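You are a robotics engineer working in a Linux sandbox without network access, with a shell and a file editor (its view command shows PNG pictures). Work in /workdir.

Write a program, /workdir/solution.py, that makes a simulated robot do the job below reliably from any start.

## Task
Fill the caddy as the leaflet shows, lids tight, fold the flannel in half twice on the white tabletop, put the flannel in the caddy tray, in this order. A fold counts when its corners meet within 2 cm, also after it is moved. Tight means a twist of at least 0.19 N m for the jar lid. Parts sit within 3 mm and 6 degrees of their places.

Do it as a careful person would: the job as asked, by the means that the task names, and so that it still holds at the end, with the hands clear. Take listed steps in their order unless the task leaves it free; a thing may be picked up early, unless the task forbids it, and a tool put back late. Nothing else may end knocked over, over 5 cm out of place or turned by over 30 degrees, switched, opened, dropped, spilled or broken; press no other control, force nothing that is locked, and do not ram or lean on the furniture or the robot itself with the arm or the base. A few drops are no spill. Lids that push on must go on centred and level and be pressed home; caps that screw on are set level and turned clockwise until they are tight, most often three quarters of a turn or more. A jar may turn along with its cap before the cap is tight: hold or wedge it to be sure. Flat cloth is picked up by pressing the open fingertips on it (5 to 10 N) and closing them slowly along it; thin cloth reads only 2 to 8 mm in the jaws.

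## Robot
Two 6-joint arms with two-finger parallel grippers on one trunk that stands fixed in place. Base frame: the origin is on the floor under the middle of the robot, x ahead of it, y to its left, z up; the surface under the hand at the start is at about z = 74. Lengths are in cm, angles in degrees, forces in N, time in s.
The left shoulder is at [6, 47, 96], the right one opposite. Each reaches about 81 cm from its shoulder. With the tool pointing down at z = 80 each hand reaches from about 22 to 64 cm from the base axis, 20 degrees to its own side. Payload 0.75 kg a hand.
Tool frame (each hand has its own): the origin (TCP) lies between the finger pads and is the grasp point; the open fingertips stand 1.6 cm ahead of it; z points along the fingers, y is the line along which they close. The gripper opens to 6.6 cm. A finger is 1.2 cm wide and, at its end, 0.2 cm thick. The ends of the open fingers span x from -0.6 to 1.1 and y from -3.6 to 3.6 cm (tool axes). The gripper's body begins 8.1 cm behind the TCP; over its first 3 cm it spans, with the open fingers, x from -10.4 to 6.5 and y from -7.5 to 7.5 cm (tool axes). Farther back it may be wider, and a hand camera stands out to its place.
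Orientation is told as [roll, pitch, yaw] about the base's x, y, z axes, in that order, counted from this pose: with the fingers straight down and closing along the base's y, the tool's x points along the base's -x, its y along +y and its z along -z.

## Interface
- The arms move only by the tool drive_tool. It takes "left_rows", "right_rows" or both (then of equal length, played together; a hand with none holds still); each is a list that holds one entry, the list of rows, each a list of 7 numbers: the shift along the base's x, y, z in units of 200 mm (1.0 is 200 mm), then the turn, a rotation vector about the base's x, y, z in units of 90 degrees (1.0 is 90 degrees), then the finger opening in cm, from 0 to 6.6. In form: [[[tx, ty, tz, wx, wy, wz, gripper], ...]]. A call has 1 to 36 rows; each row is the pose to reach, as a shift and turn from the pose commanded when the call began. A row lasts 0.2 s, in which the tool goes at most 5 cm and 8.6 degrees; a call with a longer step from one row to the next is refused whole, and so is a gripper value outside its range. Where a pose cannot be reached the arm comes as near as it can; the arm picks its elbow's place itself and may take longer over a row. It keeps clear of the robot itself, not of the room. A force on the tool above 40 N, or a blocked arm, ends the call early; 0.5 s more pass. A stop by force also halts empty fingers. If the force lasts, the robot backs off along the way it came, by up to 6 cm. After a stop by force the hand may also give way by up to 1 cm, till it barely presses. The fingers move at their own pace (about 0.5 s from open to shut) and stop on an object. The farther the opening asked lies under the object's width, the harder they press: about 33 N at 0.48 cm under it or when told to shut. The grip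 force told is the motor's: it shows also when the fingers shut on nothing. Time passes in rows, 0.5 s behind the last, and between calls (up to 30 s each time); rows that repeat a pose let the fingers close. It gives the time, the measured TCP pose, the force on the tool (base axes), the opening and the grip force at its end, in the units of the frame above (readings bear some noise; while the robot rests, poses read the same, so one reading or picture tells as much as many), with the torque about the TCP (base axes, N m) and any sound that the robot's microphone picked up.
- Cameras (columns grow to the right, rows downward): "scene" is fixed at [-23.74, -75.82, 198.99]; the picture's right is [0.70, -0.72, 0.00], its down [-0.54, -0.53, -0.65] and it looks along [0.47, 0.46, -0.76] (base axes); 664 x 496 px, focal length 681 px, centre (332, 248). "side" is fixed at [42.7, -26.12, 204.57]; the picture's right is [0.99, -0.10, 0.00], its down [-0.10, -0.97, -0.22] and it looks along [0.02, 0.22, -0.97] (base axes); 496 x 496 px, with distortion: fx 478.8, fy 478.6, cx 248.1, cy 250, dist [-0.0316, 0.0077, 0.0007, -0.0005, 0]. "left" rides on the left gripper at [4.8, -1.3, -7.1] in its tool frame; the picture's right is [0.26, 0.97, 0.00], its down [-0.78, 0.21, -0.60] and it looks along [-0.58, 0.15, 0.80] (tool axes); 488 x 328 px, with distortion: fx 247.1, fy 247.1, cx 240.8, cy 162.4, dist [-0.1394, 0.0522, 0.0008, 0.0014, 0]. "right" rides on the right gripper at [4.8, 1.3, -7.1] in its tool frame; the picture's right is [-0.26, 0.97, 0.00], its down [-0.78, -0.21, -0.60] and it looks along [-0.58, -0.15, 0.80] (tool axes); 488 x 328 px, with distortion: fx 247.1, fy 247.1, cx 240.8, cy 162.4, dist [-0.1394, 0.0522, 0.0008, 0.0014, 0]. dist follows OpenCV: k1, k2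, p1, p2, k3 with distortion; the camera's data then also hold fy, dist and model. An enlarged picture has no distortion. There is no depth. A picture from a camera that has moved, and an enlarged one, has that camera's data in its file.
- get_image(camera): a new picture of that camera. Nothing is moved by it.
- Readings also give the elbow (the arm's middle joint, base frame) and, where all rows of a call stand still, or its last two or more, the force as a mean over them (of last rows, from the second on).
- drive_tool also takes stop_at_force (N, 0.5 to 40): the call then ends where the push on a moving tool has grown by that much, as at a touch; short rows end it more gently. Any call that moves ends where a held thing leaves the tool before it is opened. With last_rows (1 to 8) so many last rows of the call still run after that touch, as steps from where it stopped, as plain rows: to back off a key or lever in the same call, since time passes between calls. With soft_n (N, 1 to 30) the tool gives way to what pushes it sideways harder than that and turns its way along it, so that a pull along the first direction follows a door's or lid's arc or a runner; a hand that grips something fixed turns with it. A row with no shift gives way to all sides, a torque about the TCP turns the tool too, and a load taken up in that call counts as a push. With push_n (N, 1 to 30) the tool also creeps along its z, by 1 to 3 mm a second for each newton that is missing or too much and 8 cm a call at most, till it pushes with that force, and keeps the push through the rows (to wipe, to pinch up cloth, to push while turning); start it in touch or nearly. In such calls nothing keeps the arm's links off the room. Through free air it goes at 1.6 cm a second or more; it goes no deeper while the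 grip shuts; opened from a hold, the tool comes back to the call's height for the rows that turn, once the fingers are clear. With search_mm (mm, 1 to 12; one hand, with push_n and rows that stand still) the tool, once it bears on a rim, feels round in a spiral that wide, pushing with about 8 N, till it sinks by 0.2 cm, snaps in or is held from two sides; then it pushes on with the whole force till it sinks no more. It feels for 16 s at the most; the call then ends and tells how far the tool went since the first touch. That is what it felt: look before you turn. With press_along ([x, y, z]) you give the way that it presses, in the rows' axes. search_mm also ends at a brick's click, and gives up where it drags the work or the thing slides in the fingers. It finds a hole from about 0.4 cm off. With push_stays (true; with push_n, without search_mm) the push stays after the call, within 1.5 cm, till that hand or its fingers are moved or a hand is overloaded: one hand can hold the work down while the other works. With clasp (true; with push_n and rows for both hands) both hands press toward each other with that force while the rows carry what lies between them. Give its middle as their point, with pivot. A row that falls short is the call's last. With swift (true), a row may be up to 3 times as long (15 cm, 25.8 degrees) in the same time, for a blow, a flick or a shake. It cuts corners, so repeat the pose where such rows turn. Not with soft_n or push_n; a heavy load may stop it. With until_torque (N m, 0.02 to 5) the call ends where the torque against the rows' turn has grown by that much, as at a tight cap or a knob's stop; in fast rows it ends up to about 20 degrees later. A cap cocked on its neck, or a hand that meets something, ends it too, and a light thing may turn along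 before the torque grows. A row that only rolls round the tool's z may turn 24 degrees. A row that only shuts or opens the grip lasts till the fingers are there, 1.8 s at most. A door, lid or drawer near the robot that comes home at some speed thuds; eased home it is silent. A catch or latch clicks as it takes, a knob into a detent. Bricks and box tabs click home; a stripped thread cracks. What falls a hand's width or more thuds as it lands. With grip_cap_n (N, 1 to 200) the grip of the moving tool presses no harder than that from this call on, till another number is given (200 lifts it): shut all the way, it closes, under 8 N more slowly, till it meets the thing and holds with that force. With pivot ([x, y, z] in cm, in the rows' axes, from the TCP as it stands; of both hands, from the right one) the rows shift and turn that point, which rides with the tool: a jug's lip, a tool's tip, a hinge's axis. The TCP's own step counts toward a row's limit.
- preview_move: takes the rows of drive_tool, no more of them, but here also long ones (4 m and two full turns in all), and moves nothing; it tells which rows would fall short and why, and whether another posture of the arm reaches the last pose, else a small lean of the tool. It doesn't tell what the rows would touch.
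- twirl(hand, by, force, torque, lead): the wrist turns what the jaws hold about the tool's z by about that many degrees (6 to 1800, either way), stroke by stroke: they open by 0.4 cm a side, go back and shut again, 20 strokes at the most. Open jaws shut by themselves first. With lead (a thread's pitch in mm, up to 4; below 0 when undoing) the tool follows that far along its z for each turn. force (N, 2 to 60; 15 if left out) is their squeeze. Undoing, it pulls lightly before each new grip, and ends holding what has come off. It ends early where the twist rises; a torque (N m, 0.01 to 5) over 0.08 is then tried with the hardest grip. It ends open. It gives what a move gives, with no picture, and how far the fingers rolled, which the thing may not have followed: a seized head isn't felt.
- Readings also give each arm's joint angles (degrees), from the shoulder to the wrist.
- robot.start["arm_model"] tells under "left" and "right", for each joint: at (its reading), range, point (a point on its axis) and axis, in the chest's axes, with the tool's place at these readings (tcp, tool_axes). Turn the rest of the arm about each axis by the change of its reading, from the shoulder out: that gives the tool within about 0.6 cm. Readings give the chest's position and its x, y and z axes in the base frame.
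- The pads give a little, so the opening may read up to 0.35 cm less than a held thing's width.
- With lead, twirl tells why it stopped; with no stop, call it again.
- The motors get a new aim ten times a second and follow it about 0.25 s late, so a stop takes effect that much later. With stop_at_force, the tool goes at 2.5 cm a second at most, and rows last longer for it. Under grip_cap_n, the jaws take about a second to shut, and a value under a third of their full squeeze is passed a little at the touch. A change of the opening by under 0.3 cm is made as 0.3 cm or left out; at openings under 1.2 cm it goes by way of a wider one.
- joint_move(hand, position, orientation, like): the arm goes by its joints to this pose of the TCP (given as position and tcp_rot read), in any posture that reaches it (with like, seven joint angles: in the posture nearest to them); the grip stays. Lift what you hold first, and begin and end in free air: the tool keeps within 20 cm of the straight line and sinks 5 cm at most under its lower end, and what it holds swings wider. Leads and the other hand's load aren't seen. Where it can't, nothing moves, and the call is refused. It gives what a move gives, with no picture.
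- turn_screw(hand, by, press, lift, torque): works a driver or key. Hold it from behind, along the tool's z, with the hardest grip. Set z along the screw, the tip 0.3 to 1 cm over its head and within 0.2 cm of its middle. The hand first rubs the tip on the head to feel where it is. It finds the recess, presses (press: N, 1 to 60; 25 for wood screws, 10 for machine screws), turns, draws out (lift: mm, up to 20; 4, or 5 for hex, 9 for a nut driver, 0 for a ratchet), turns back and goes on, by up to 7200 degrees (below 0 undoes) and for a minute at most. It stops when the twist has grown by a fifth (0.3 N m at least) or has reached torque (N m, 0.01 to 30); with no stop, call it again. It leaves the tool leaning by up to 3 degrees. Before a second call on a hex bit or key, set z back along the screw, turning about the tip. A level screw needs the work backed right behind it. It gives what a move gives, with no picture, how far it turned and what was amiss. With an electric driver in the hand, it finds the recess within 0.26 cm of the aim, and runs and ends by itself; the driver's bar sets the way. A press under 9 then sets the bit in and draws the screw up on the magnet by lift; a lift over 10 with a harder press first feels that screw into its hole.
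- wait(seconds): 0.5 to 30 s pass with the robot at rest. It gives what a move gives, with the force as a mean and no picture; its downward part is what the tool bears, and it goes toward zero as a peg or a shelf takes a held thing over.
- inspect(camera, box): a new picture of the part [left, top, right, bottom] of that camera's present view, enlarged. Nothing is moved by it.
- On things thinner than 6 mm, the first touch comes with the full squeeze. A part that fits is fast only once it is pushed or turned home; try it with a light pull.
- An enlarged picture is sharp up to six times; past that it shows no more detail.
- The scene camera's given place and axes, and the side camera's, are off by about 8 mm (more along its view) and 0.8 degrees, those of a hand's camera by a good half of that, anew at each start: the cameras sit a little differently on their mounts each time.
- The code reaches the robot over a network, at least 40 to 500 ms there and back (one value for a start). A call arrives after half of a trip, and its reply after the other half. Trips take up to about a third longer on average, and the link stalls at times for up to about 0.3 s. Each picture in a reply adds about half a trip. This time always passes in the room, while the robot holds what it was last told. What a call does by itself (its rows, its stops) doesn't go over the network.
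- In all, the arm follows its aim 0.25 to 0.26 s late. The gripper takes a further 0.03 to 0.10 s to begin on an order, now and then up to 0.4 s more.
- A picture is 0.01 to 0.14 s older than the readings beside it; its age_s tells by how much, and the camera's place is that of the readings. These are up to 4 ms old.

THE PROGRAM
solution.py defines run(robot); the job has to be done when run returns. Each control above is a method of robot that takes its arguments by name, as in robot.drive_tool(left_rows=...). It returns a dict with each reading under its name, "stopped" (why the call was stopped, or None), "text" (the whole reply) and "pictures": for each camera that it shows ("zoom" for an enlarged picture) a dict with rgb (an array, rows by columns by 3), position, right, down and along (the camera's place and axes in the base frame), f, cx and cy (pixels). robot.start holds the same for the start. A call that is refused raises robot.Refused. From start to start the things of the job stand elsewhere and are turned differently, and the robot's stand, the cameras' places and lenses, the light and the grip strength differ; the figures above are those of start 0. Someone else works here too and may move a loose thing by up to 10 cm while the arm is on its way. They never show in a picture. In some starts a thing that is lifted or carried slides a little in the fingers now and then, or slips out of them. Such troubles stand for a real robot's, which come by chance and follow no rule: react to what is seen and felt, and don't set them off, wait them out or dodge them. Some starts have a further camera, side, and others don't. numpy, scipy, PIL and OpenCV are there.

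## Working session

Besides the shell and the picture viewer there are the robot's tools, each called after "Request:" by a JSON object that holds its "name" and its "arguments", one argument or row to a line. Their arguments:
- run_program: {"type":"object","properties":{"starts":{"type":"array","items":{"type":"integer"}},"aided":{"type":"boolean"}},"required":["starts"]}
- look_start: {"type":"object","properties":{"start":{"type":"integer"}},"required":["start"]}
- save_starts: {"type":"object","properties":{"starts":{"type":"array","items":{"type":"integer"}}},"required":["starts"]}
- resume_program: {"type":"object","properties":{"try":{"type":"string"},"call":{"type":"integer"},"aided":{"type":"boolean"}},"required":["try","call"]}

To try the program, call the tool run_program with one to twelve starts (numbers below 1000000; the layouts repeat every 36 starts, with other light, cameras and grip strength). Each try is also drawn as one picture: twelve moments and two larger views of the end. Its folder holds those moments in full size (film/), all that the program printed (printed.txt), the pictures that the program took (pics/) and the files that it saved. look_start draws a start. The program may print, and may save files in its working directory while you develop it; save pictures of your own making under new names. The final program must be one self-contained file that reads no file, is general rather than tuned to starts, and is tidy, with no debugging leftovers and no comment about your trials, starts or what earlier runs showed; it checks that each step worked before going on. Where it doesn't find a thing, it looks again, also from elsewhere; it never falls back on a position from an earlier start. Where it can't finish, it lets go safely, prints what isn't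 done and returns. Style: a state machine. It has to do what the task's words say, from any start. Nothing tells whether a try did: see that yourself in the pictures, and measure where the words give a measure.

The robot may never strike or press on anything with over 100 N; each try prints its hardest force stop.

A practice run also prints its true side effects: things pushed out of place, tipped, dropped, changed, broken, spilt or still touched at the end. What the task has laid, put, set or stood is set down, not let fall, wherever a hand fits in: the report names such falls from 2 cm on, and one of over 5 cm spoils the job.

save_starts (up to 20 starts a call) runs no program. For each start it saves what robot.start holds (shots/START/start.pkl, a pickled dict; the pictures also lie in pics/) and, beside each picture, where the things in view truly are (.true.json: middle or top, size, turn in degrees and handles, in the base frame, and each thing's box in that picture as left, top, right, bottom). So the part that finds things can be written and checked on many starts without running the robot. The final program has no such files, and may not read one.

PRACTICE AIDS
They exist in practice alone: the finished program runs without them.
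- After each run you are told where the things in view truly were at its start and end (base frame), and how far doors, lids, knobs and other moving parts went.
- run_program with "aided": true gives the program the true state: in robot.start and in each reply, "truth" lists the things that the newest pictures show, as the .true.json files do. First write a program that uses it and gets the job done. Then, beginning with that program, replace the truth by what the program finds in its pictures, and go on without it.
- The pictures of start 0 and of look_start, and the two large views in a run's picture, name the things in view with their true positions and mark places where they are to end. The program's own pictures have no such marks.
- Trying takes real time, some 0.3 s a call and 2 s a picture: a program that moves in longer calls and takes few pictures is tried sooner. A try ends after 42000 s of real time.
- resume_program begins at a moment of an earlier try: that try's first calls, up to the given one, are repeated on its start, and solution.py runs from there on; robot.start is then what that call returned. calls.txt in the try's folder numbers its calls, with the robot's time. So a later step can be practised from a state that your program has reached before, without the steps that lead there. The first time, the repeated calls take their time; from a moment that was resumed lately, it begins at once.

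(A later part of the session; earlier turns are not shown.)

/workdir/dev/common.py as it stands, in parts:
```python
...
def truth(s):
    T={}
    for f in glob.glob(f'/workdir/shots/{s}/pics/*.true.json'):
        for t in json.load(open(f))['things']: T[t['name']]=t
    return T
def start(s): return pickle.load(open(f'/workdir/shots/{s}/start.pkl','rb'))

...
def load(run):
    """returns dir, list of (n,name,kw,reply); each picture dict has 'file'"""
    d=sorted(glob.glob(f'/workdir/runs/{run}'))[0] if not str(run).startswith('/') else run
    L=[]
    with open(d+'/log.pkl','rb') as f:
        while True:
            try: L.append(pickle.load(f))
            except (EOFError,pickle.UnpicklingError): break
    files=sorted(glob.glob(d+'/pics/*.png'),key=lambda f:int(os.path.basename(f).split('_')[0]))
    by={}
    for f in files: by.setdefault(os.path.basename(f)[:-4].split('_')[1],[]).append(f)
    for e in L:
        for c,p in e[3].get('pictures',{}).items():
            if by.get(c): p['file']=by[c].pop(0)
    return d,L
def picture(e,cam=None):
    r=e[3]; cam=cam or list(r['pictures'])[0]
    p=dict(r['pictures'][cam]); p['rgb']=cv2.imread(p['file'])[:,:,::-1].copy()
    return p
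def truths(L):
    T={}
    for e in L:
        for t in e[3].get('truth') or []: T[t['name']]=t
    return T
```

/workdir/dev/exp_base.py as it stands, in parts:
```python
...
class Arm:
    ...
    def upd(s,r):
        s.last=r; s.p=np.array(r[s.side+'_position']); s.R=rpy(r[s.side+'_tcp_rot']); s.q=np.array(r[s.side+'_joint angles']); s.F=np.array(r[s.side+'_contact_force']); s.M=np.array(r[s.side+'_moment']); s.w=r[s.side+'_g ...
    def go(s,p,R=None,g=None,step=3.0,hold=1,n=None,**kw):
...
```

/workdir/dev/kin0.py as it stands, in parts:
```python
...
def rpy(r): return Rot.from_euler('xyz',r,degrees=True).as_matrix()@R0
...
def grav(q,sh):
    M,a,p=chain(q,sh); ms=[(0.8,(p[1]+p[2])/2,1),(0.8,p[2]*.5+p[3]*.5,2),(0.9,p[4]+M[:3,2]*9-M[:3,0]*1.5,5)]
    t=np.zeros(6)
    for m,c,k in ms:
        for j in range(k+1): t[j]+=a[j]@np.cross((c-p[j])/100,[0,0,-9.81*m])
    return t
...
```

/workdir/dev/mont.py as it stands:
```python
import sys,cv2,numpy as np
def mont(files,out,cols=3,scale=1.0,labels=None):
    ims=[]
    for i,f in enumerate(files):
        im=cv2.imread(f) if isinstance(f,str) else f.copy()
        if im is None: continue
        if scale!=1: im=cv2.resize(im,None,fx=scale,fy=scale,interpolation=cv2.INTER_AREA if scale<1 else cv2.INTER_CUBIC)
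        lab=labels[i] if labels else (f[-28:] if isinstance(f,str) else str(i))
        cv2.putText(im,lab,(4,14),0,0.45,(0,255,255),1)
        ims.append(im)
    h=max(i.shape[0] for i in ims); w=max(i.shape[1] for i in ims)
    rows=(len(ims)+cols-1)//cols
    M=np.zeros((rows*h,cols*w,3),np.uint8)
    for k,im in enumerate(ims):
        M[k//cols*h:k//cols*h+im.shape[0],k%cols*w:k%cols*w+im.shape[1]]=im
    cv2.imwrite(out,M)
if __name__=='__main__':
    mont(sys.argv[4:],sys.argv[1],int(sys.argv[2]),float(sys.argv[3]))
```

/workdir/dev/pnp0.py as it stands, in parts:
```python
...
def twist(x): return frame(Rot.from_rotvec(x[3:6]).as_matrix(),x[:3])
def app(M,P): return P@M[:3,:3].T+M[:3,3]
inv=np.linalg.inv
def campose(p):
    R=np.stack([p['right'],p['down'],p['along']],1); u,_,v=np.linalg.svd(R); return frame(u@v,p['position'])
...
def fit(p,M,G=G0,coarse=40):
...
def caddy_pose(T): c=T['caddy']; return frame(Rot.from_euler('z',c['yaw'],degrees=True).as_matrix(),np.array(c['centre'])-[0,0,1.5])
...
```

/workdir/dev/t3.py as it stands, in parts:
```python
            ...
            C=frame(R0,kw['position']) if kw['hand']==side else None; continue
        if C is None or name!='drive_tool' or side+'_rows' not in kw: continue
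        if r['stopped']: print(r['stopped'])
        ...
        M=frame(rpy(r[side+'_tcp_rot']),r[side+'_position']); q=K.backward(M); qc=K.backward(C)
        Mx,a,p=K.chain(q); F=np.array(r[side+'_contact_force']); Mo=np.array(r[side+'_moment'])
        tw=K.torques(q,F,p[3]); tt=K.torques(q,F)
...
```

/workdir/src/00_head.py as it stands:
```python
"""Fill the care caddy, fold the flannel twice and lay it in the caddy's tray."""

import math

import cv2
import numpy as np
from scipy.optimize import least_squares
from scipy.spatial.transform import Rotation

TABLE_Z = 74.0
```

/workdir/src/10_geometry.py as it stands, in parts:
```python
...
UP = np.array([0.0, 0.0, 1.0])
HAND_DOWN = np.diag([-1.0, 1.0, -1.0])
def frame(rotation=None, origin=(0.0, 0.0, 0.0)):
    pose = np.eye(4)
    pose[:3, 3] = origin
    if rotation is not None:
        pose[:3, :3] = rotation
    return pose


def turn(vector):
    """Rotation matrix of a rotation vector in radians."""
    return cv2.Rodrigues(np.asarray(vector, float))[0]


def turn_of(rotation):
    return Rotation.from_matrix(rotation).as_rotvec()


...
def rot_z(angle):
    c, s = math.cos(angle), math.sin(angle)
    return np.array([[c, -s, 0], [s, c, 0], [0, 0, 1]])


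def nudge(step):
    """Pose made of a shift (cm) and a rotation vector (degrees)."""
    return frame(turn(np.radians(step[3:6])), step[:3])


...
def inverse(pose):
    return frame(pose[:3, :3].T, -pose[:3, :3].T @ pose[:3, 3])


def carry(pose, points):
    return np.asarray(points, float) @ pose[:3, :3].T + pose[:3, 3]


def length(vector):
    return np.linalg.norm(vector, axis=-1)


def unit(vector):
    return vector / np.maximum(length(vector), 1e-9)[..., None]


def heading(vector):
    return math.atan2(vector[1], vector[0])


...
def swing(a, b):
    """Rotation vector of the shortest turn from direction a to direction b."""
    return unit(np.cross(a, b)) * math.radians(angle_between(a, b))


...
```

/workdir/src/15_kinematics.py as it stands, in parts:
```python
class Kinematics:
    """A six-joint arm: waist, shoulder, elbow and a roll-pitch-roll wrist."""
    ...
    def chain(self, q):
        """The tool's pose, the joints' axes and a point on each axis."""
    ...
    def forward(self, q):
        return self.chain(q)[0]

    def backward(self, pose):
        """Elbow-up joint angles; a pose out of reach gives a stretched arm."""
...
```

```bash
cd /workdir/dev; cat > t4.py <<'E'
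from kin0 import *
ns={}; exec(''.join(open('/workdir/src/'+f).read() for f in('00_head.py','10_geometry.py','15_kinematics.py')),ns)
np.set_printoptions(precision=2,suppress=True,linewidth=200)
for run in ('007_start1','007_start7','007_start16'):
  d,L=load(run); S=L[0][3]; C=caddy_pose(truths(L))
  if not os.path.exists(d+'/pnp.pkl'):
    out={'left':[],'right':[]}
    for i,e in enumerate(L):
        if e[1]=='get_image':
            side=e[2]['camera']; p=picture(e); M,o,r=fit(p,inv(campose(p))@C); Rd=campose(p)
            if L[i+1][1]=='inspect':
                p=picture(L[i+1]); M,o,r=fit(p,M,coarse=20)
            out[side].append((L[i-1][3],L[i-2][3],Rd,C@inv(M),r,o[0].sum(),p['f']))
    pickle.dump(out,open(d+'/pnp.pkl','wb'))
  out=pickle.load(open(d+'/pnp.pkl','rb'))
  for side in ('left','right'):
    K=ns['Kinematics'](S['arm_model'][side],np.array(S['chest position'])); D=[]
    for r,rp,Rd,E,res,cnt,f_ in out[side]:
        if res>.25 or cnt<100: continue
        M=frame(rpy(r[side+'_tcp_rot']),r[side+'_position']); q=K.backward(M)
        qp=K.backward(frame(rpy(rp[side+'_tcp_rot']),rp[side+'_position'])) if side+'_position' in rp else q
        D.append((q,inv(M)@Rd,E,grav(q,K.shoulder),np.sign(q-qp),carry(inv(E),C[:3,3]) if 0 else app(inv(E),C[:3,3])))
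    mount=D[0][1]
    for mode in ('off','off+g','off+g+s'):
        def f(x):
            R=[]
            for q,_,E,g,s,v in D:
                qq=q+np.radians(x[:6]+x[15:21]*g*('g' in mode)+x[21:27]*s*('+s' in mode))
                W=twist(np.r_[x[12:14],0,0,0,np.radians(x[14])])@E
                e=inv(K.forward(qq)@mount@twist(np.r_[x[6:9],np.radians(x[9:12])]))@W
                rv=Rot.from_matrix(e[:3,:3]).as_rotvec(); R.append(np.r_[(e[:3,3]+np.cross(rv,v))*[1,1,.5],np.degrees(rv)*.3])
            return np.r_[np.concatenate(R),x*np.r_[[.01]*6,[.05]*3,[.1]*3,.1,.1,.1,[.05]*12]]
        r=least_squares(f,np.zeros(27),loss='soft_l1',f_scale=.1); e=r.fun[:6*len(D)].reshape(-1,6)
        print(run[4:],side[0],len(D),mode,'rms',np.median(abs(e[:,:3]),0)*1.5,np.median(abs(e[:,3:]),0)*1.5/.3,'off',r.x[:6],'mnt',r.x[6:12],'g',r.x[16:20] if 'g' in mode else '','s',r.x[21:27] if '+s' in mode else '')
E
python3 t4.py | tr -s ' '
```

```text
start1 l 20 off rms [0.04 0.03 0.02] [0.06 0.11 0.05] off [-0.04 -0.11 0.16 0.44 -0.19 1.87] mnt [-0.19 0.37 -0.22 0.64 -0.24 -0.15] g s 
start1 l 20 off+g rms [0.03 0.03 0.03] [0.08 0.12 0.05] off [-0.06 0.27 0.37 0.45 -0.04 1.85] mnt [-0.19 0.39 -0.29 0.6 -0.24 -0.15] g [-0.02 -0.11 0.01 -0.2 ] s 
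start1 l 20 off+g+s rms [0.02 0.02 0.03] [0.06 0.11 0.05] off [-0.08 0.29 0.8 0.46 0. 1.82] mnt [-0.18 0.4 -0.32 0.58 -0.25 -0.15] g [-0.02 -0.22 0.13 -0.3 ] s [-0. 0.01 0.04 0.04 0.01 -0. ]
start1 r 21 off rms [0.04 0.09 0.08] [0.23 0.11 0.09] off [-0.35 0. -0.31 1.63 2.48 -2.53] mnt [-0.07 -0.12 0.54 0.01 0.34 0.22] g s 
start1 r 21 off+g rms [0.06 0.06 0.08] [0.21 0.14 0.11] off [-0.27 0.01 0.72 1.63 2.42 -2.44] mnt [-0.05 -0.11 0.55 0.01 0.34 0.22] g [ 0. -0.29 -0.03 0.63] s 
start1 r 21 off+g+s rms [0.04 0.05 0.08] [0.22 0.13 0.06] off [-0.31 0.22 0.27 1.67 2.34 -2.52] mnt [-0.06 -0.06 0.47 0.01 0.3 0.19] g [-0.01 -0.17 -0.24 0.46] s [-0.06 0.02 0. 0.03 0.07 -0.01]
start7 l 14 off rms [0.02 0.07 0.02] [0.1 0.1 0.06] off [ 0.02 0.11 0.08 -0.23 0.17 0.54] mnt [ 0.23 0.34 0.51 -0.56 0.04 0.03] g s 
start7 l 14 off+g rms [0.03 0.06 0.03] [0.09 0.09 0.06] off [ 0.05 -0.25 0.59 -0.22 0.18 0.52] mnt [ 0.23 0.3 0.49 -0.56 0.04 0.03] g [ 0.02 -0.04 -0.06 -0.3 ] s 
start7 l 14 off+g+s rms [0.04 0.05 0.04] [0.08 0.1 0.05] off [ 0.03 -0.3 1.03 -0.19 0.1 0.52] mnt [ 0.3 0.32 0.49 -0.58 0.03 0.02] g [ 0.02 -0.15 -0.01 -0.03] s [-0. -0. 0.02 0.01 0.04 -0.01]
start7 r 22 off rms [0.02 0.02 0.02] [0.19 0.12 0.04] off [-0.25 -0.01 -0.25 0.6 -2.14 2.87] mnt [ 0.14 -0.34 0.03 0.2 -0.14 -0.07] g s 
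start7 r 22 off+g rms [0.03 0.02 0.02] [0.16 0.13 0.03] off [-0.24 0.09 -0.12 0.6 -2.14 2.86] mnt [ 0.14 -0.34 0.04 0.21 -0.14 -0.07] g [-0.01 -0.05 -0.1 -0.01] s 
start7 r 22 off+g+s rms [0.02 0.02 0.03] [0.16 0.11 0.03] off [-0.24 0.21 -0.29 0.6 -2.14 2.84] mnt [ 0.14 -0.34 0.03 0.21 -0.14 -0.07] g [-0.02 -0.02 -0.11 -0.07] s [-0.02 0. -0. -0. -0.02 -0.02]
start16 l 20 off rms [0.05 0.07 0.04] [0.18 0.12 0.11] off [ 0.12 -0.68 0.27 -1. -0.79 0.04] mnt [ 0.4 0.08 0.54 0.09 -0.38 -0.29] g s 
start16 l 20 off+g rms [0.06 0.06 0.04] [0.15 0.09 0.1 ] off [ 0.13 -0.04 -0.42 -1.02 -0.44 0.02] mnt [ 0.4 0.1 0.35 0.01 -0.39 -0.29] g [-0.03 0.07 -0.03 -0.61] s 
start16 l 20 off+g+s rms [0.04 0.06 0.04] [0.14 0.08 0.1 ] off [ 0.1 0.08 -0.32 -1.03 -0.49 -0.01] mnt [ 0.39 0.12 0.28 0.01 -0.37 -0.28] g [-0.04 0.04 -0.15 -0.63] s [-0.01 0.01 0.01 -0.01 0.02 0.06]
start16 r 22 off rms [0.03 0.03 0.01] [0.11 0.11 0.07] off [ 0.16 0.01 -0.1 1.08 -0.99 4.33] mnt [ 0.03 -0.15 0.46 -0.12 0.02 0.06] g s 
start16 r 22 off+g rms [0.02 0.02 0.01] [0.1 0.12 0.05] off [ 0.12 0.02 -0.19 1.08 -1.02 4.3 ] mnt [ 0.02 -0.13 0.43 -0.1 0.02 0.07] g [-0. 0.04 -0.15 -0.2 ] s 
start16 r 22 off+g+s rms [0.02 0.02 0.01] [0.1 0.1 0.06] off [ 0.17 0.03 -0.26 1.08 -1.04 4.36] mnt [ 0.03 -0.13 0.41 -0.1 0.01 0.06] g [ 0. 0.06 -0.2 -0.24] s [ 0. -0.03 -0.03 0.01 -0.02 0.04]
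```

```bash
cd /workdir
cat > src/00_head.py <<'E'
"""Fill the care caddy, fold the flannel twice and lay it in the caddy's tray."""

import math
from collections import namedtuple

import cv2
import numpy as np
from scipy.optimize import least_squares
from scipy.spatial.transform import Rotation

TABLE_Z = 74.0


class Trouble(Exception):
    """A step did not work."""
E
cat > src/20_arm.py <<'E'
class Arm:
    """One arm: where it truly is, and which commands take it to a pose.

    The joints read off by constant angles (zero) and the camera sits a little
    off its given place (mount); both are found by calibration. Each joint also
    rests beside its command, by its sag under gravity and by its friction.
    """

    OPEN = 6.6
    SAG = np.radians([0.0, 0.14, 0.11, 0.42, 0.40, 0.0])
    FRICTION = np.radians([0.14, 0.19, 0.10, 0.15, 0.18, 0.16])
    LOAD_FRICTION = np.radians([0.0, 0.08, 0.08, 0.0, 0.0, 0.0])

    def __init__(self, side, start):
        self.side = side
        self.kin = Kinematics(start["arm_model"][side], np.array(start["chest position"]))
        self.read(start)
        self.zero = np.zeros(6)
        self.given_mount = inverse(self.kin.forward(self.q)) @ given_pose(start["pictures"][side])
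        self.mount = self.given_mount
        self.lag = self.slack(self.q)[0]
        self.grip = self.OPEN

    def read(self, reply):
        side = self.side
        turned = Rotation.from_euler("xyz", reply[side + "_tcp_rot"], degrees=True).as_matrix()
        self.q = self.kin.backward(frame(turned @ HAND_DOWN, reply[side + "_position"]))
        self.width = reply[side + "_grip_width"]
        self.force = np.array(reply.get(side + "_mean force") or reply[side + "_contact_force"])

    @property
    def pose(self):
        return self.pose_at(self.q)

    @property
    def place(self):
        return self.pose[:3, 3]

    def pose_at(self, q):
        return self.kin.forward(q + self.zero)

    def joints_for(self, pose):
        return self.kin.backward(pose) - self.zero

    def reaches(self, pose, elbow=32.0):
        """Whether the pose is in reach, clear of joint limits and of a stretched elbow."""
        q = self.joints_for(pose)
        margin = np.radians([5, 3, 3, 95, 4, 6])
        return bool(np.all(q > self.kin.low + margin) and np.all(q < self.kin.high - margin)
                    and math.radians(elbow) < q[2] < math.radians(152) and q[4] > 0.25)

    def bearing(self, point):
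        return heading(point - self.kin.shoulder)

    def slack(self, q):
        """Middle and half width of the band in which a command moves no joint."""
        pose, axes, pivots = self.kin.chain(q)
        weights = ((7.8, (pivots[1] + pivots[2]) / 2, 2), (7.8, (pivots[2] + pivots[3]) / 2, 3),
                   (8.8, pivots[4] + 9.0 * pose[:3, 2] - 1.5 * pose[:3, 0], 6))
        load = np.zeros(6)
        for weight, point, joints in weights:
            load[:joints] += (axes * np.cross((point - pivots) / 100, -weight * UP)).sum(1)[:joints]
        return -self.SAG * load, self.FRICTION + self.LOAD_FRICTION * np.abs(load)

    def line(self, goal, pace, start=None, least=2):
        """Joint angles, one set a row, along a straight line with a soft start and end."""
        q0 = self.q if start is None else start
        q1, begin = self.joints_for(goal), self.pose_at(q0)
        shift = goal[:3, 3] - begin[:3, 3]
        tip = swing(begin[:3, 2], goal[:3, 2])
        turning = math.degrees(length(tip) + abs(q1[5] - q0[5]) / 2)
        count = max(least, math.ceil(1.3 * max(length(shift) / pace, turning / min(7.0, 3 * pace))))
        steps = np.minimum(np.minimum(np.arange(1, count + 1), np.arange(count, 0, -1)),
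                           max(1.0, count / 4))
        path = []
        for part in np.cumsum(steps) / steps.sum():
            pose = frame(turn(tip * part) @ begin[:3, :3], begin[:3, 3] + shift * part)
            path.append(np.append(self.joints_for(pose)[:5], q0[5] + (q1[5] - q0[5]) * part))
        return path

    def route(self, goals, pace):
        path = []
        for goal in goals:
            path += self.line(goal, pace, path[-1] if path else None)
        return path

    def commands(self, path):
        """Joint commands that make the joints follow the path despite sag and friction."""
        middle, half = self.slack(self.q)
        side = np.clip((self.lag - middle) / half, -1, 1)
        result, before = [], self.q
        for q in path:
            side = np.clip(side + (q - before) / math.radians(0.04), -1, 1)
            middle, half = self.slack(q)
            result.append(q + middle + half * side)
            before = q
        return result

    def relax(self, gain):
        """In free air the lag lies within the slack: draw the estimate toward it."""
        middle, half = self.slack(self.q)
        self.lag += gain * (np.clip(self.lag, middle - half, middle + half) - self.lag)


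class Rig:
    """Both arms, and the calls that move them."""

    def __init__(self, robot):
        self.robot = robot
        self.left = Arm("left", robot.start)
        self.right = Arm("right", robot.start)
        self.arms = (self.left, self.right)

    def other(self, arm):
        return self.right if arm is self.left else self.left

    def call(self, name, **arguments):
        aims = [arm.q + arm.lag for arm in self.arms]
        reply = getattr(self.robot, name)(**arguments)
        for arm, aim in zip(self.arms, aims):
            arm.read(reply)
            arm.lag = aim - arm.q
        return reply

    def play(self, commands, grips=None, **options):
        """Send joint commands ({arm: one a row}); returns why the arms stopped early, or None."""
        arms = list(commands)
        count = max(len(commands[arm]) for arm in arms)
        tracks = {}
        for arm in arms:
            grip = np.atleast_1d((grips or {}).get(arm, arm.grip))
            tracks[arm] = np.array([np.append(commands[arm][min(k, len(commands[arm]) - 1)],
                                              grip[min(k, len(grip) - 1)]) for k in range(count)])
        tracks = self.subdivide(tracks)
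        while len(tracks[arms[0]]):
            rows = {arm: self.rows(arm, tracks[arm][:36]) for arm in arms}
            count = min(len(some) for some in rows.values())
            reply = self.call("drive_tool", **{arm.side + "_rows": [rows[arm][:count]] for arm in arms},
                              **options)
            for arm in arms:
                arm.grip = float(tracks[arm][count - 1, 6])
                arm.lag = tracks[arm][count - 1, :6] - arm.q
                tracks[arm] = tracks[arm][count:]
            if reply["stopped"]:
                for arm in arms:
                    arm.lag = np.zeros(6)
                return reply["stopped"]
        return None

    @staticmethod
    def subdivide(tracks):
        """Put in rows wherever a step would be longer than the robot takes."""
        last = {arm: np.append(arm.q + arm.lag, tracks[arm][0, 6]) for arm in tracks}
        result = {arm: [] for arm in tracks}
        for rows in zip(*tracks.values()):
            need = 1
            for arm, row in zip(tracks, rows):
                step = inverse(arm.kin.forward(last[arm])) @ arm.kin.forward(row)
                need = max(need, math.ceil(length(step[:3, 3]) / 4.6),
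                           math.ceil(math.degrees(length(turn_of(step[:3, :3]))) / 8.0))
            for arm, row in zip(tracks, rows):
                result[arm] += list(np.linspace(last[arm], row, need + 1)[1:])
                last[arm] = row
        return {arm: np.array(rows) for arm, rows in result.items()}

    @staticmethod
    def rows(arm, track):
        """The track's first rows, as far as they stay within a half turn."""
        base, rows = arm.kin.forward(arm.q + arm.lag), []
        for row in track:
            pose = arm.kin.forward(row)
            turned = np.degrees(turn_of(pose[:3, :3] @ base[:3, :3].T))
            if length(turned) > 170:
                break
            rows.append([float(v) for v in (*(pose[:3, 3] - base[:3, 3]) / 20, *turned / 90,
                                            np.clip(row[6], 0, Arm.OPEN))])
        return rows

    def follow(self, paths, grips=None, touching=False, **options):
        """Run joint paths ({arm: path}); a stop is a trouble."""
        stop = self.play({arm: arm.commands(path) for arm, path in paths.items()}, grips, **options)
        if stop:
            raise Trouble(stop)
        if not touching:
            for arm in paths:
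                arm.relax(0.6)

    def move(self, arm, *goals, pace=3.5, grip=None, touching=False):
        self.follow({arm: arm.route(goals, pace)}, None if grip is None else {arm: grip}, touching)

    def settle(self, arm, goal, tip=0.0, within=0.05, tries=6):
        """Correct the hand until the point that far ahead of the TCP is on its goal."""
        for attempt in range(tries + 1):
            miss = carry(goal, tip * UP) - carry(arm.pose, tip * UP)
            if (length(miss[:2]) < within and abs(miss[2]) < 3 * within) or attempt == tries:
                return length(miss[:2])
            self.follow({arm: arm.line(goal, 1.0, least=3)})

    def set_grip(self, arm, width, rows=2, **options):
        widths = np.linspace(arm.grip, width, rows + 1)[1:] if rows > 2 else width
        return self.play({arm: [arm.q + arm.lag] * rows}, {arm: widths}, **options)
E
cat > src/30_view.py <<'E'
# ---------------------------------------------------------------- pictures

# Ranges of log(red/green), log(blue/green) and brightness, with the tabletop as white.
ANY = (-9.0, 9.0)
MATERIALS = {
    "walnut": ((0.14, 0.65), (-0.60, -0.04), (0.08, 0.58)),
    "light": ((-0.15, 0.17), (-0.35, 0.15), (0.26, 9.0)),
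    "white": ((-0.12, 0.12), (-0.12, 0.14), (0.50, 9.0)),
    "grey": ((-0.14, 0.14), (-0.16, 0.16), (0.18, 0.95)),
    "black": ((-0.30, 0.25), (-0.30, 0.35), (-9.0, 0.27)),
    "teal": ((-9.0, -0.40), (-0.22, 0.30), ANY),
    "blue": ((-9.0, -0.18), (0.38, 9.0), ANY),
    "red": ((0.70, 9.0), (-0.45, 0.35), ANY),
    "yellow": ((-0.05, 0.55), (-9.0, -0.80), (0.25, 9.0)),
    "beech": ((0.10, 0.40), (-0.78, -0.24), (0.42, 9.0)),
    "purple": ((0.14, 0.80), (0.22, 1.10), ANY),
}


def given_pose(picture):
    u, _, v = np.linalg.svd(np.stack([picture["right"], picture["down"], picture["along"]], 1))
    return frame(u @ v, picture["position"])


def sample(image, uv):
    """Bilinear lookup at pixel coordinates of any shape; zero outside the picture."""
    flat = np.asarray(uv, np.float32).reshape(-1, 2)
    grid = np.resize(flat, (len(flat) // 1024 + 1, 1024, 2)) if len(flat) else np.zeros((1, 1, 2), np.float32)
    values = cv2.remap(image, grid[..., 0], grid[..., 1], cv2.INTER_LINEAR)
    return values.reshape(-1, *image.shape[2:])[:len(flat)].reshape(uv.shape[:-1] + image.shape[2:])


def white_of(rgb):
    """The colour of the tabletop: the common colour among the bright, unclipped pixels."""
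    pixels = cv2.GaussianBlur(rgb.astype(np.float32), (0, 0), 1.5)[::3, ::3].reshape(-1, 3)
    pixels = pixels[(pixels.max(1) < 245) & (pixels.min(1) > 10)]
    pixels = pixels[pixels.min(1) >= np.percentile(pixels.min(1), 88)]
    blueness = pixels[:, 2] / pixels[:, 0]
    return np.median((pixels / pixels[:, 1:2])[blueness >= np.percentile(blueness, 40)], axis=0)


class View:
    """A white-balanced picture with its camera's lens and pose."""

    def __init__(self, picture, pose, white):
        self.pose = pose
        self.focal = np.array([picture["f"], picture.get("fy", picture["f"])])
        self.centre = np.array([picture["cx"], picture["cy"]]) - 0.5
        self.dist = np.array(picture.get("dist", np.zeros(5)), float)
        image = cv2.GaussianBlur(picture["rgb"].astype(np.float32), (0, 0), 0.7) / white.astype(np.float32)
        self.image = image / max(float(np.percentile(image[..., 1], 92)), 100.0)
        self.size = np.array(image.shape[1::-1])
        logs = np.log(cv2.GaussianBlur(self.image, (0, 0), 0.7) + 0.03)
        self.features = (logs[..., 0] - logs[..., 1], logs[..., 2] - logs[..., 1], self.image[..., 1])
        self.clear = np.ones(image.shape[:2], np.float32)
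        self.maps = {}

    @property
    def eye(self):
        return self.pose[:3, 3]

    def material(self, name):
        """For each pixel, how well (0 to 1) its colour fits the material."""
        if name not in self.maps:
            fit = np.ones_like(self.clear)
            for feature, (low, high) in zip(self.features, MATERIALS[name]):
                fit *= np.clip(np.minimum(feature - low, high - feature) / 0.08 + 0.5, 0, 1)
            self.maps[name] = fit
        return self.maps[name]

    def image_of(self, local):
        """Pixel coordinates of points given in the camera's own frame."""
        flat = local[..., :2] / np.maximum(local[..., 2:], 0.3)
        if self.dist.any():
            k1, k2, p1, p2, _ = self.dist
            x, y = flat[..., 0], flat[..., 1]
            r2 = x * x + y * y
            radial = 1 + r2 * (k1 + r2 * k2)
            flat = np.stack([x * radial + 2 * p1 * x * y + p2 * (r2 + 2 * x * x),
                             y * radial + p1 * (r2 + 2 * y * y) + 2 * p2 * x * y], -1)
        return flat * self.focal + self.centre

    def project(self, points):
        return self.image_of(carry(inverse(self.pose), points))

    def rays(self, uv):
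        """Unit directions, in the base frame, through pixels."""
        flat = ((np.asarray(uv, float) - self.centre) / self.focal).reshape(-1, 1, 2)
        if self.dist.any() and len(flat):
            flat = cv2.undistortPoints(flat, np.eye(3), self.dist)
        flat = flat.reshape(*np.shape(uv)[:-1], 2)
        return unit(np.concatenate([flat, np.ones_like(flat[..., :1])], -1) @ self.pose[:3, :3].T)

    def on_level(self, uv, z):
        rays = self.rays(uv)
        return self.eye + rays * ((z - self.eye[2]) / np.minimum(rays[..., 2:], -1e-3))

    def hide(self, points, margin=2):
        """Rule out the pixels covered by the convex hull of the points."""
        local = carry(inverse(self.pose), points)
        local = local[local[:, 2] > 0.5]
        if len(local) > 2:
            pairs = local[:, None, None] + np.linspace(0, 1, 6)[:, None] * (local[None, :, None] - local[:, None, None])
            uv = np.clip(self.image_of(pairs.reshape(-1, 3)), -3000, 3000)
            hull = cv2.convexHull(np.round(uv).astype(np.int32))
            cv2.fillConvexPoly(self.clear, hull, 0)
            cv2.polylines(self.clear, [hull], True, 0, 2 * margin)


# Points on a model's edges, the way each edge runs and faces, and the materials on its two sides.
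Edges = namedtuple("Edges", "points along outward inner outer")
Matches = namedtuple("Matches", "view points targets normals expected")


def edge_pixels(view, pose, edges):
    """Where the edges lie in the picture, and their normals there."""
    uv, ahead, aside = (view.project(carry(pose, edges.points + step))
                        for step in (0, 0.02 * edges.along, 0.02 * edges.outward))
    normals = unit(ahead - uv)[:, ::-1] * [1, -1]
    return uv, normals * np.sign(((aside - uv) * normals).sum(1, keepdims=True))


def side_fit(view, names, others, uv):
    """How well the pixels fit each edge's material; for a background, how badly the other side's."""
    fit = np.ones(uv.shape[:-1], np.float32)
    for name, other in set(zip(names, others)):
        rows = (names == name) & (others == other)
        if name:
            fit[rows] = sample(view.material(name), uv[rows])
        elif other not in ("white", "grey"):
            fit[rows] = 1 - sample(view.material(other), uv[rows])
    return fit * sample(view.clear, uv)


def match_edges(view, pose, edges, reach):
    """Search across each edge, up to reach pixels, for the change between its two materials."""
    uv, normals = edge_pixels(view, pose, edges)
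    offsets = np.arange(-reach - 3, reach + 3.1, 0.5)
    line = uv[:, None] + offsets[:, None] * normals[:, None]
    colours = sample(view.image, line)
    change = length(colours[:, 8:-4] - colours[:, 4:-8])
    fit = (side_fit(view, edges.inner, edges.outer, line[:, :-12])
           * side_fit(view, edges.outer, edges.inner, line[:, 12:]))
    offsets = offsets[6:-6]
    peaks = np.zeros(change.shape, bool)
    peaks[:, 1:-1] = (change[:, 1:-1] >= change[:, :-2]) & (change[:, 1:-1] > change[:, 2:])
    strength = change * fit * peaks
    score = (np.minimum(strength, 0.15) + 0.1 * strength) * np.exp(-0.5 * (offsets / reach) ** 2)
    rows, best = np.arange(len(uv)), np.clip(score.argmax(1), 1, len(offsets) - 2)
    a, b, c = (change[rows, best + k] for k in (-1, 0, 1))
    found = offsets[best] + 0.5 * np.clip(0.5 * (a - c) / np.minimum(a - 2 * b + c, -1e-6), -1, 1)
    visible = sample(view.clear, line[:, len(line[0]) // 2 + np.array([-6, 6])]).min(1) > 0.9
    good = (strength[rows, best] > 0.035) & visible
    return Matches(view, edges.points[good], (uv + found[:, None] * normals)[good], normals[good],
                   int(visible.sum()))


def misses(matches, pose):
    """Distances, in pixels, from the model's edges to those found."""
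    return ((matches.view.project(carry(pose, matches.points)) - matches.targets) * matches.normals).sum(1)


def best_shift(view, pose, edges, reach):
    """The shift in pixels, up to reach, at which the edges fit the picture best."""
    uv, normals = edge_pixels(view, pose, edges)
    steps = np.linspace(-reach, reach, 31)
    shifts = np.stack(np.meshgrid(steps, steps), -1).reshape(-1, 2)
    gap = max(3.0, reach / 10)
    inner = side_fit(view, edges.inner, edges.outer, (uv - gap * normals)[:, None] + shifts)
    outer = side_fit(view, edges.outer, edges.inner, (uv + gap * normals)[:, None] + shifts)
    return shifts[(inner * outer).sum(0).argmax()]


Fit = namedtuple("Fit", "pose values spread information support count")


def fit_model(views, edges_of, pose_of, spread, reaches=(8, 5, 3, 2), values=None):
    """Fit a model's edges to pictures.

    pose_of(values) is the model's pose; each value is zero give or take its
    spread. support is the share of the edges in sight that were found in place.
    """
    spread = np.asarray(spread, float)
    values = np.zeros(len(spread)) if values is None else np.array(values, float)
    for reach in reaches:
        pose = pose_of(values)
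        found = [match_edges(view, pose, edges_of(view, pose), reach) for view in views]
        width = max(0.6, reach / 4)
        for _ in range(4):
            miss, *moved = (np.concatenate([misses(m, pose_of(values + step)) for m in found])
                            for step in np.vstack([0 * spread, 1e-3 * np.eye(len(spread))]))
            slopes = (np.array(moved) - miss).T / 1e-3
            weights = 1 / (1 + (miss / width) ** 2) / (1.0 + width) ** 2
            information = slopes.T @ (slopes * weights[:, None])
            total = information + np.diag(spread ** -2.0)
            values = values - np.linalg.solve(total, slopes.T @ (weights * miss) + values / spread ** 2)
    count = int((np.abs(miss) < 1.2).sum())
    return Fit(pose_of(values), values, np.sqrt(np.diag(np.linalg.inv(total))), information,
               count / max(1, sum(m.expected for m in found)), count)
E
cat > src/35_caddy.py <<'E'
# ---------------------------------------------------------------- the caddy

# In the caddy's own frame: origin under its middle, y from the holes toward the tray.
CADDY_HALF = np.array([10.2, 14.8])
CADDY_TOP = 2.96
CADDY_FLOOR = 0.95
TRAY_MIDDLE = np.array([0.0, 4.6])
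TRAY_HALF = 9.39
HOLES = {"jar": (-6.4, -10.0, 2.65), "bottle": (0.8, -12.0, 1.65),
         "loupe": (7.4, -12.0, 1.54), "brush": (4.0, -7.0, 0.84)}


def circle(count):
    angles = np.linspace(0, 2 * math.pi, count, endpoint=False)
    return np.stack([np.cos(angles), np.sin(angles)], 1)


def rectangle(half, count):
    """Points along a rectangle's sides, with their outward normals."""
    normals = np.repeat(circle(4).round(), count, axis=0)
    slide = np.tile(np.linspace(-0.93, 0.93, count), 4)[:, None]
    return (normals + slide * normals[:, ::-1]) * half, normals


def with_height(flat, z):
    return np.concatenate([flat, np.broadcast_to(np.asarray(z, float)[..., None], flat.shape[:-1] + (1,))], -1)


def caddy_edges(view, pose):
    """The edges between wood and tabletop or felt that this camera can see."""
    eye = carry(inverse(pose), view.eye)
    rim, normals = rectangle(CADDY_HALF, 28)
    turned_away = ((eye[:2] - rim) * normals).sum(1) < 0
    pieces = [(with_height(rim, CADDY_TOP)[turned_away], normals[turned_away])]
    rim, normals = rectangle(TRAY_HALF, 28)
    hollows = [(TRAY_MIDDLE, rim, -normals, lambda d: np.abs(d).max(1) < TRAY_HALF - 0.15)]
    for x, y, radius in HOLES.values():
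        ring = circle(round(18 * radius))
        hollows.append((np.array([x, y]), ring * radius, -ring, lambda d, r=radius: length(d) < r - 0.15))
    for middle, rim, normals, inside in hollows:
        for z, other in ((CADDY_TOP, CADDY_FLOOR), (CADDY_FLOOR, CADDY_TOP)):
            through = eye[:2] + (middle + rim - eye[:2]) * (other - eye[2]) / (z - eye[2])
            seen = inside(through - middle)
            pieces.append((with_height(middle + rim, z)[seen], normals[seen]))
    points, normals = (np.vstack(column) for column in zip(*pieces))
    outward = with_height(normals, 0.0)
    return Edges(points, np.cross(UP, outward), outward,
                 np.full(len(points), "walnut"), np.full(len(points), "light"))


def table_pose(x, y, yaw):
    """Pose of a thing that stands on the table; yaw in degrees."""
    return frame(rot_z(math.radians(yaw)), (x, y, TABLE_Z))


def table_values(pose):
    return np.array([pose[0, 3], pose[1, 3], math.degrees(heading(pose[:3, 0]))])


def table_grid(step, low=(12.0, -60.0), high=(80.0, 70.0)):
    """Points on the tabletop's plane; rows go with y and columns with x."""
    xs, ys = (np.arange(a, b, step) for a, b in zip(low, high))
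    return with_height(np.stack(np.meshgrid(xs, ys), -1), TABLE_Z)


def search_caddy(view):
    """The likeliest poses of the caddy, from a picture that shows the table."""
    step = 0.6
    grid = table_grid(step)
    uv = view.project(grid + 2.5 * UP)
    contrast = sample((view.material("walnut") - view.material("light")) * view.clear, uv)
    cells = np.arange(-34, 35) * step
    around = np.stack(np.meshgrid(cells, cells), -1)
    found = []
    for yaw in range(0, 360, 5):
        local = around @ rot_z(math.radians(yaw))[:2, :2]
        outside = (np.abs(local) - CADDY_HALF).max(-1)
        model = np.where(outside < 0, 1.0, np.where((outside > 0.8) & (outside < 3.0), -0.7, 0.0))
        model[np.abs(local - TRAY_MIDDLE).max(-1) < TRAY_HALF - 0.8] = -0.3
        for x, y, radius in HOLES.values():
            model[length(local - (x, y)) < radius] = 0.0
        score = cv2.filter2D(contrast, -1, model.astype(np.float32), borderType=cv2.BORDER_CONSTANT)
        row, column = np.unravel_index(score.argmax(), score.shape)
        found.append((score[row, column] / np.abs(model).sum(), table_pose(*grid[row, column, :2], yaw)))
    return max(found, key=lambda entry: entry[0])


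def sight_caddy(view, pose, doubt):
    """The caddy's full pose as this picture shows it, given a guess off by up to doubt degrees."""
    reaches = (3, 2)
    if doubt > 0.5:
        shift = best_shift(view, pose, caddy_edges(view, pose), view.focal[0] * math.radians(doubt))
        aimed = np.degrees(shift / view.focal)
        pose = view.pose @ nudge([0, 0, 0, -aimed[1], aimed[0], 0]) @ inverse(view.pose) @ pose
        reaches = (14, 10, 7, 4, 3, 2, 2)
    return fit_model([view], caddy_edges, lambda v: pose @ nudge(v), [2, 2, 2, 4, 4, 6], reaches)
E
cat > dev/lib.py <<'E'
import sys,glob; sys.path.insert(0,'/workdir/dev')
for _f in sorted(glob.glob('/workdir/src/*.py')): exec(compile(open(_f).read(),_f,'exec'))
from common import *
from mont import mont
np.set_printoptions(precision=2,suppress=True,linewidth=200)
E
cat > dev/t5.py <<'E'
from lib import *
import time
bad=0
for s in sorted(int(x.split('/')[-1]) for x in glob.glob('/workdir/shots/*')):
    S=start(s); T=truth(s); out=[]
    for cam in ('scene','side'):
        p=S['pictures'][cam]; t=time.time(); v=View(p,given_pose(p),white_of(p['rgb'])); sc,pose=search_caddy(v)
        e=table_values(pose)-[*T['caddy']['centre'][:2],T['caddy']['yaw']]; e[2]=(e[2]+180)%360-180
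        if sc<.5 or length(e[:2])>3.5 or abs(e[2])>6: print(s,cam,round(sc,2),e,white_of(p['rgb']))
print(time.time()-t)
E
cd dev; python3 t5.py
```

```text
0 side 0.48 [ 16.2 -16.6  68. ] [1.04 1.   0.94]
1 side 0.49 [ 22.3 -15.3 100. ] [1.04 1.   0.96]
4 side 0.44 [ 26.3 -14.1 108. ] [1.01 1.   0.98]
6 scene 0.49 [ 22.3 -15.9 158. ] [1.02 1.   0.97]
7 scene 0.45 [-15.9 -17.3  -7. ] [1.01 1.   0.96]
8 side 0.47 [ 21.3 -19.3  78. ] [1.02 1.   0.96]
10 side 0.48 [ 0.3  1.1 -1. ] [1.02 1.   0.95]
11 scene 0.47 [-2.6 -1.9  2. ] [1.04 1.   0.97]
11 side 0.36 [-17.  -16.9  72. ] [1.   1.   1.02]
12 scene 0.44 [-0.5 -1.4  3. ] [1.03 1.   0.99]
12 side 0.51 [ -7.7 -17.6  -7. ] [0.97 1.   1.03]
13 side 0.4 [0.7 0.6 0. ] [1.   1.   0.99]
15 side 0.51 [  5.4 -18.2 -94. ] [1.   1.   0.95]
17 side 0.47 [ 11.6 -13.4  77. ] [1.   1.   0.97]
18 side 0.47 [ 1.1 -0.7 -3. ] [1.02 1.   0.96]
19 scene 0.47 [  9.9 -19.4 -72. ] [1.   1.   0.96]
20 side 0.46 [-13.5 -12.3  70. ] [1.   1.   0.94]
21 side 0.47 [ 26.9 -16.6 -15. ] [1.   1.   0.96]
23 side 0.47 [ 26.9 -19.9  88. ] [0.97 1.   0.99]
24 side 0.5 [-16.4 -23.7  94. ] [1.04 1.   0.96]
25 side 0.49 [ 25.  -13.5  66. ] [1.03 1.   0.95]
27 scene 0.54 [  -1.1  -14.3 -180. ] [1.04 1.   0.92]
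27 side 0.49 [  -9.5  -14.9 -180. ] [1.01 1.   0.94]
28 side 0.45 [ 25.4 -17.  111. ] [0.99 1.   0.99]
29 scene 0.65 [-3.5  1.1  0. ] [1.03 1.   0.93]
30 side 0.47 [ 19.2 -15.7 111. ] [1.04 1.   0.94]
31 side 0.82 [-3.1 -2.   2. ] [1.05 1.   0.93]
32 side 0.41 [ 32.1 -17.2 -10. ] [1.01 1.   0.97]
34 scene 0.79 [ 2.4 -3.1 -1. ] [0.97 1.   0.99]
34 side 0.53 [  19.2  -15.7 -176. ] [1.02 1.   1.  ]
35 side 0.52 [-17.1 -19.8 101. ] [1.01 1.   0.93]
36 side 0.44 [ 12. -16.  68.] [1.   1.   0.94]
37 side 0.51 [ -5.9 -14.1 100. ] [1.02 1.   0.95]
38 side 0.49 [ 17.  -17.7   7. ] [1.04 1.   0.96]
39 scene 0.48 [ 24.2 -15.1  23. ] [1.05 1.   0.96]
39 side 0.48 [ 24.8 -15.1  23. ] [1.01 1.   0.99]
1001 side 0.52 [ -9.5 -19.9  85. ] [1.02 1.   0.95]
1002 side 0.49 [ -6.6 -16.9 111. ] [1.03 1.   0.93]
1003 side 0.5 [-16.9 -19.4 -78. ] [0.97 1.   0.98]
1004 side 0.45 [ 27.9 -17.2 -10. ] [1.02 1.   1.  ]
1005 scene 0.43 [-18.1 -13.9 -85. ] [1.   1.   0.99]
500001 scene 0.49 [ 14.3 -13.9 -70. ] [1.02 1.   0.92]
500002 side 0.5 [  18.   -14.5 -176. ] [1.02 1.   0.94]
500003 side 0.5 [-17.1 -20.4 101. ] [1.02 1.   0.95]
900010 scene 0.49 [ 15.3 -14.5  14. ] [1.03 1.   0.93]
900010 side 0.49 [ 23.1 -13.9  14. ] [1.02 1.   0.92]
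900011 side 0.49 [ 22.  -15.1  87. ] [0.99 1.   1.01]
0.17979121208190918
```

```bash
cd /workdir; python3 - <<'E'
s=open('src/35_caddy.py').read()
a=s.index('def search_caddy'); b=s.index('def sight_caddy')
s=s[:a]+'''def search_caddy(view):
    """The likeliest pose of the caddy in a picture of the table, and a score up to 1."""
    step = 0.6
    grid = table_grid(step)
    uv = view.project(grid + 2.5 * UP)
    wood, light = (sample(view.material(name) * view.clear, uv) for name in ("walnut", "light"))
    cells = np.arange(-35, 36) * step
    around = np.stack(np.meshgrid(cells, cells), -1)
    found = []
    for yaw in range(0, 360, 4):
        local = around @ rot_z(math.radians(yaw))[:2, :2]
        outside = (np.abs(local) - CADDY_HALF).max(-1)
        off_tray = np.abs(local - TRAY_MIDDLE).max(-1) - TRAY_HALF
        solid = (outside < 0) & (off_tray > -0.2)
        for x, y, radius in HOLES.values():
            solid &= length(local - (x, y)) > radius
        on_deck = local[..., 1] < TRAY_MIDDLE[1] - TRAY_HALF
        score = 1.0
        for colour, zone in ((wood, solid & on_deck), (wood, solid & ~on_deck), (light, off_tray < -1.2),
                             (light, (outside > 1.0) & (outside < 3.0))):
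            score = score * cv2.filter2D(colour, -1, (zone / zone.sum()).astype(np.float32),
                                         borderType=cv2.BORDER_CONSTANT).clip(0.02, 1)
        row, column = np.unravel_index(score.argmax(), score.shape)
        found.append((float(score[row, column]), table_pose(*grid[row, column, :2], yaw)))
    return max(found, key=lambda entry: entry[0])


'''+s[b:]
open('src/35_caddy.py','w').write(s)
E
cd dev; sed -i 's/sc<.5 or/sc<.15 or/' t5.py; python3 t5.py
```

```text
0 side 0.14 [ -16.2   -9.4 -100. ] [1.04 1.   0.94]
6 scene 0.22 [  5.5 -14.7 174. ] [1.02 1.   0.97]
8 side 0.13 [-0.9 -0.7 -2. ] [1.02 1.   0.96]
11 side 0.1 [ 0.4 -1.9 -1. ] [1.   1.   1.02]
13 side 0.13 [1.3 1.2 1. ] [1.   1.   0.99]
15 side 0.12 [  15.   -19.4 -138. ] [1.   1.   0.95]
17 side 0.13 [-0.4  0.4  1. ] [1.   1.   0.97]
20 side 0.13 [-12.9 -12.3  70. ] [1.   1.   0.94]
21 side 0.14 [-0.7 -1.   1. ] [1.   1.   0.96]
23 side 0.12 [-14.5 -11.5 -92. ] [0.97 1.   0.99]
24 side 0.18 [-15.8 -23.7  90. ] [1.04 1.   0.96]
25 side 0.14 [ 13.6 -15.3  -2. ] [1.03 1.   0.95]
28 side 0.07 [-0.4  1.  -1. ] [0.99 1.   0.99]
31 side 0.67 [-3.1 -2.   2. ] [1.05 1.   0.93]
32 side 0.06 [-5.1 -3.4 78. ] [1.01 1.   0.97]
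34 scene 0.72 [ 2.4 -3.1  0. ] [0.97 1.   0.99]
34 side 0.19 [ -0.  -14.5 180. ] [1.02 1.   1.  ]
35 side 0.19 [-17.1 -19.8  97. ] [1.01 1.   0.93]
37 side 0.17 [-13.1 -12.9 104. ] [1.02 1.   0.95]
39 side 0.18 [ 14.  -15.1  -1. ] [1.01 1.   0.99]
1001 side 0.14 [ -7.7 -21.7  65. ] [1.02 1.   0.95]
1002 side 0.12 [ 19.8 -16.9  87. ] [1.03 1.   0.93]
1004 side 0.07 [-0.3 -0.4  2. ] [1.02 1.   1.  ]
500002 side 0.16 [ 18.  -13.9 180. ] [1.02 1.   0.94]
0.5986535549163818
```

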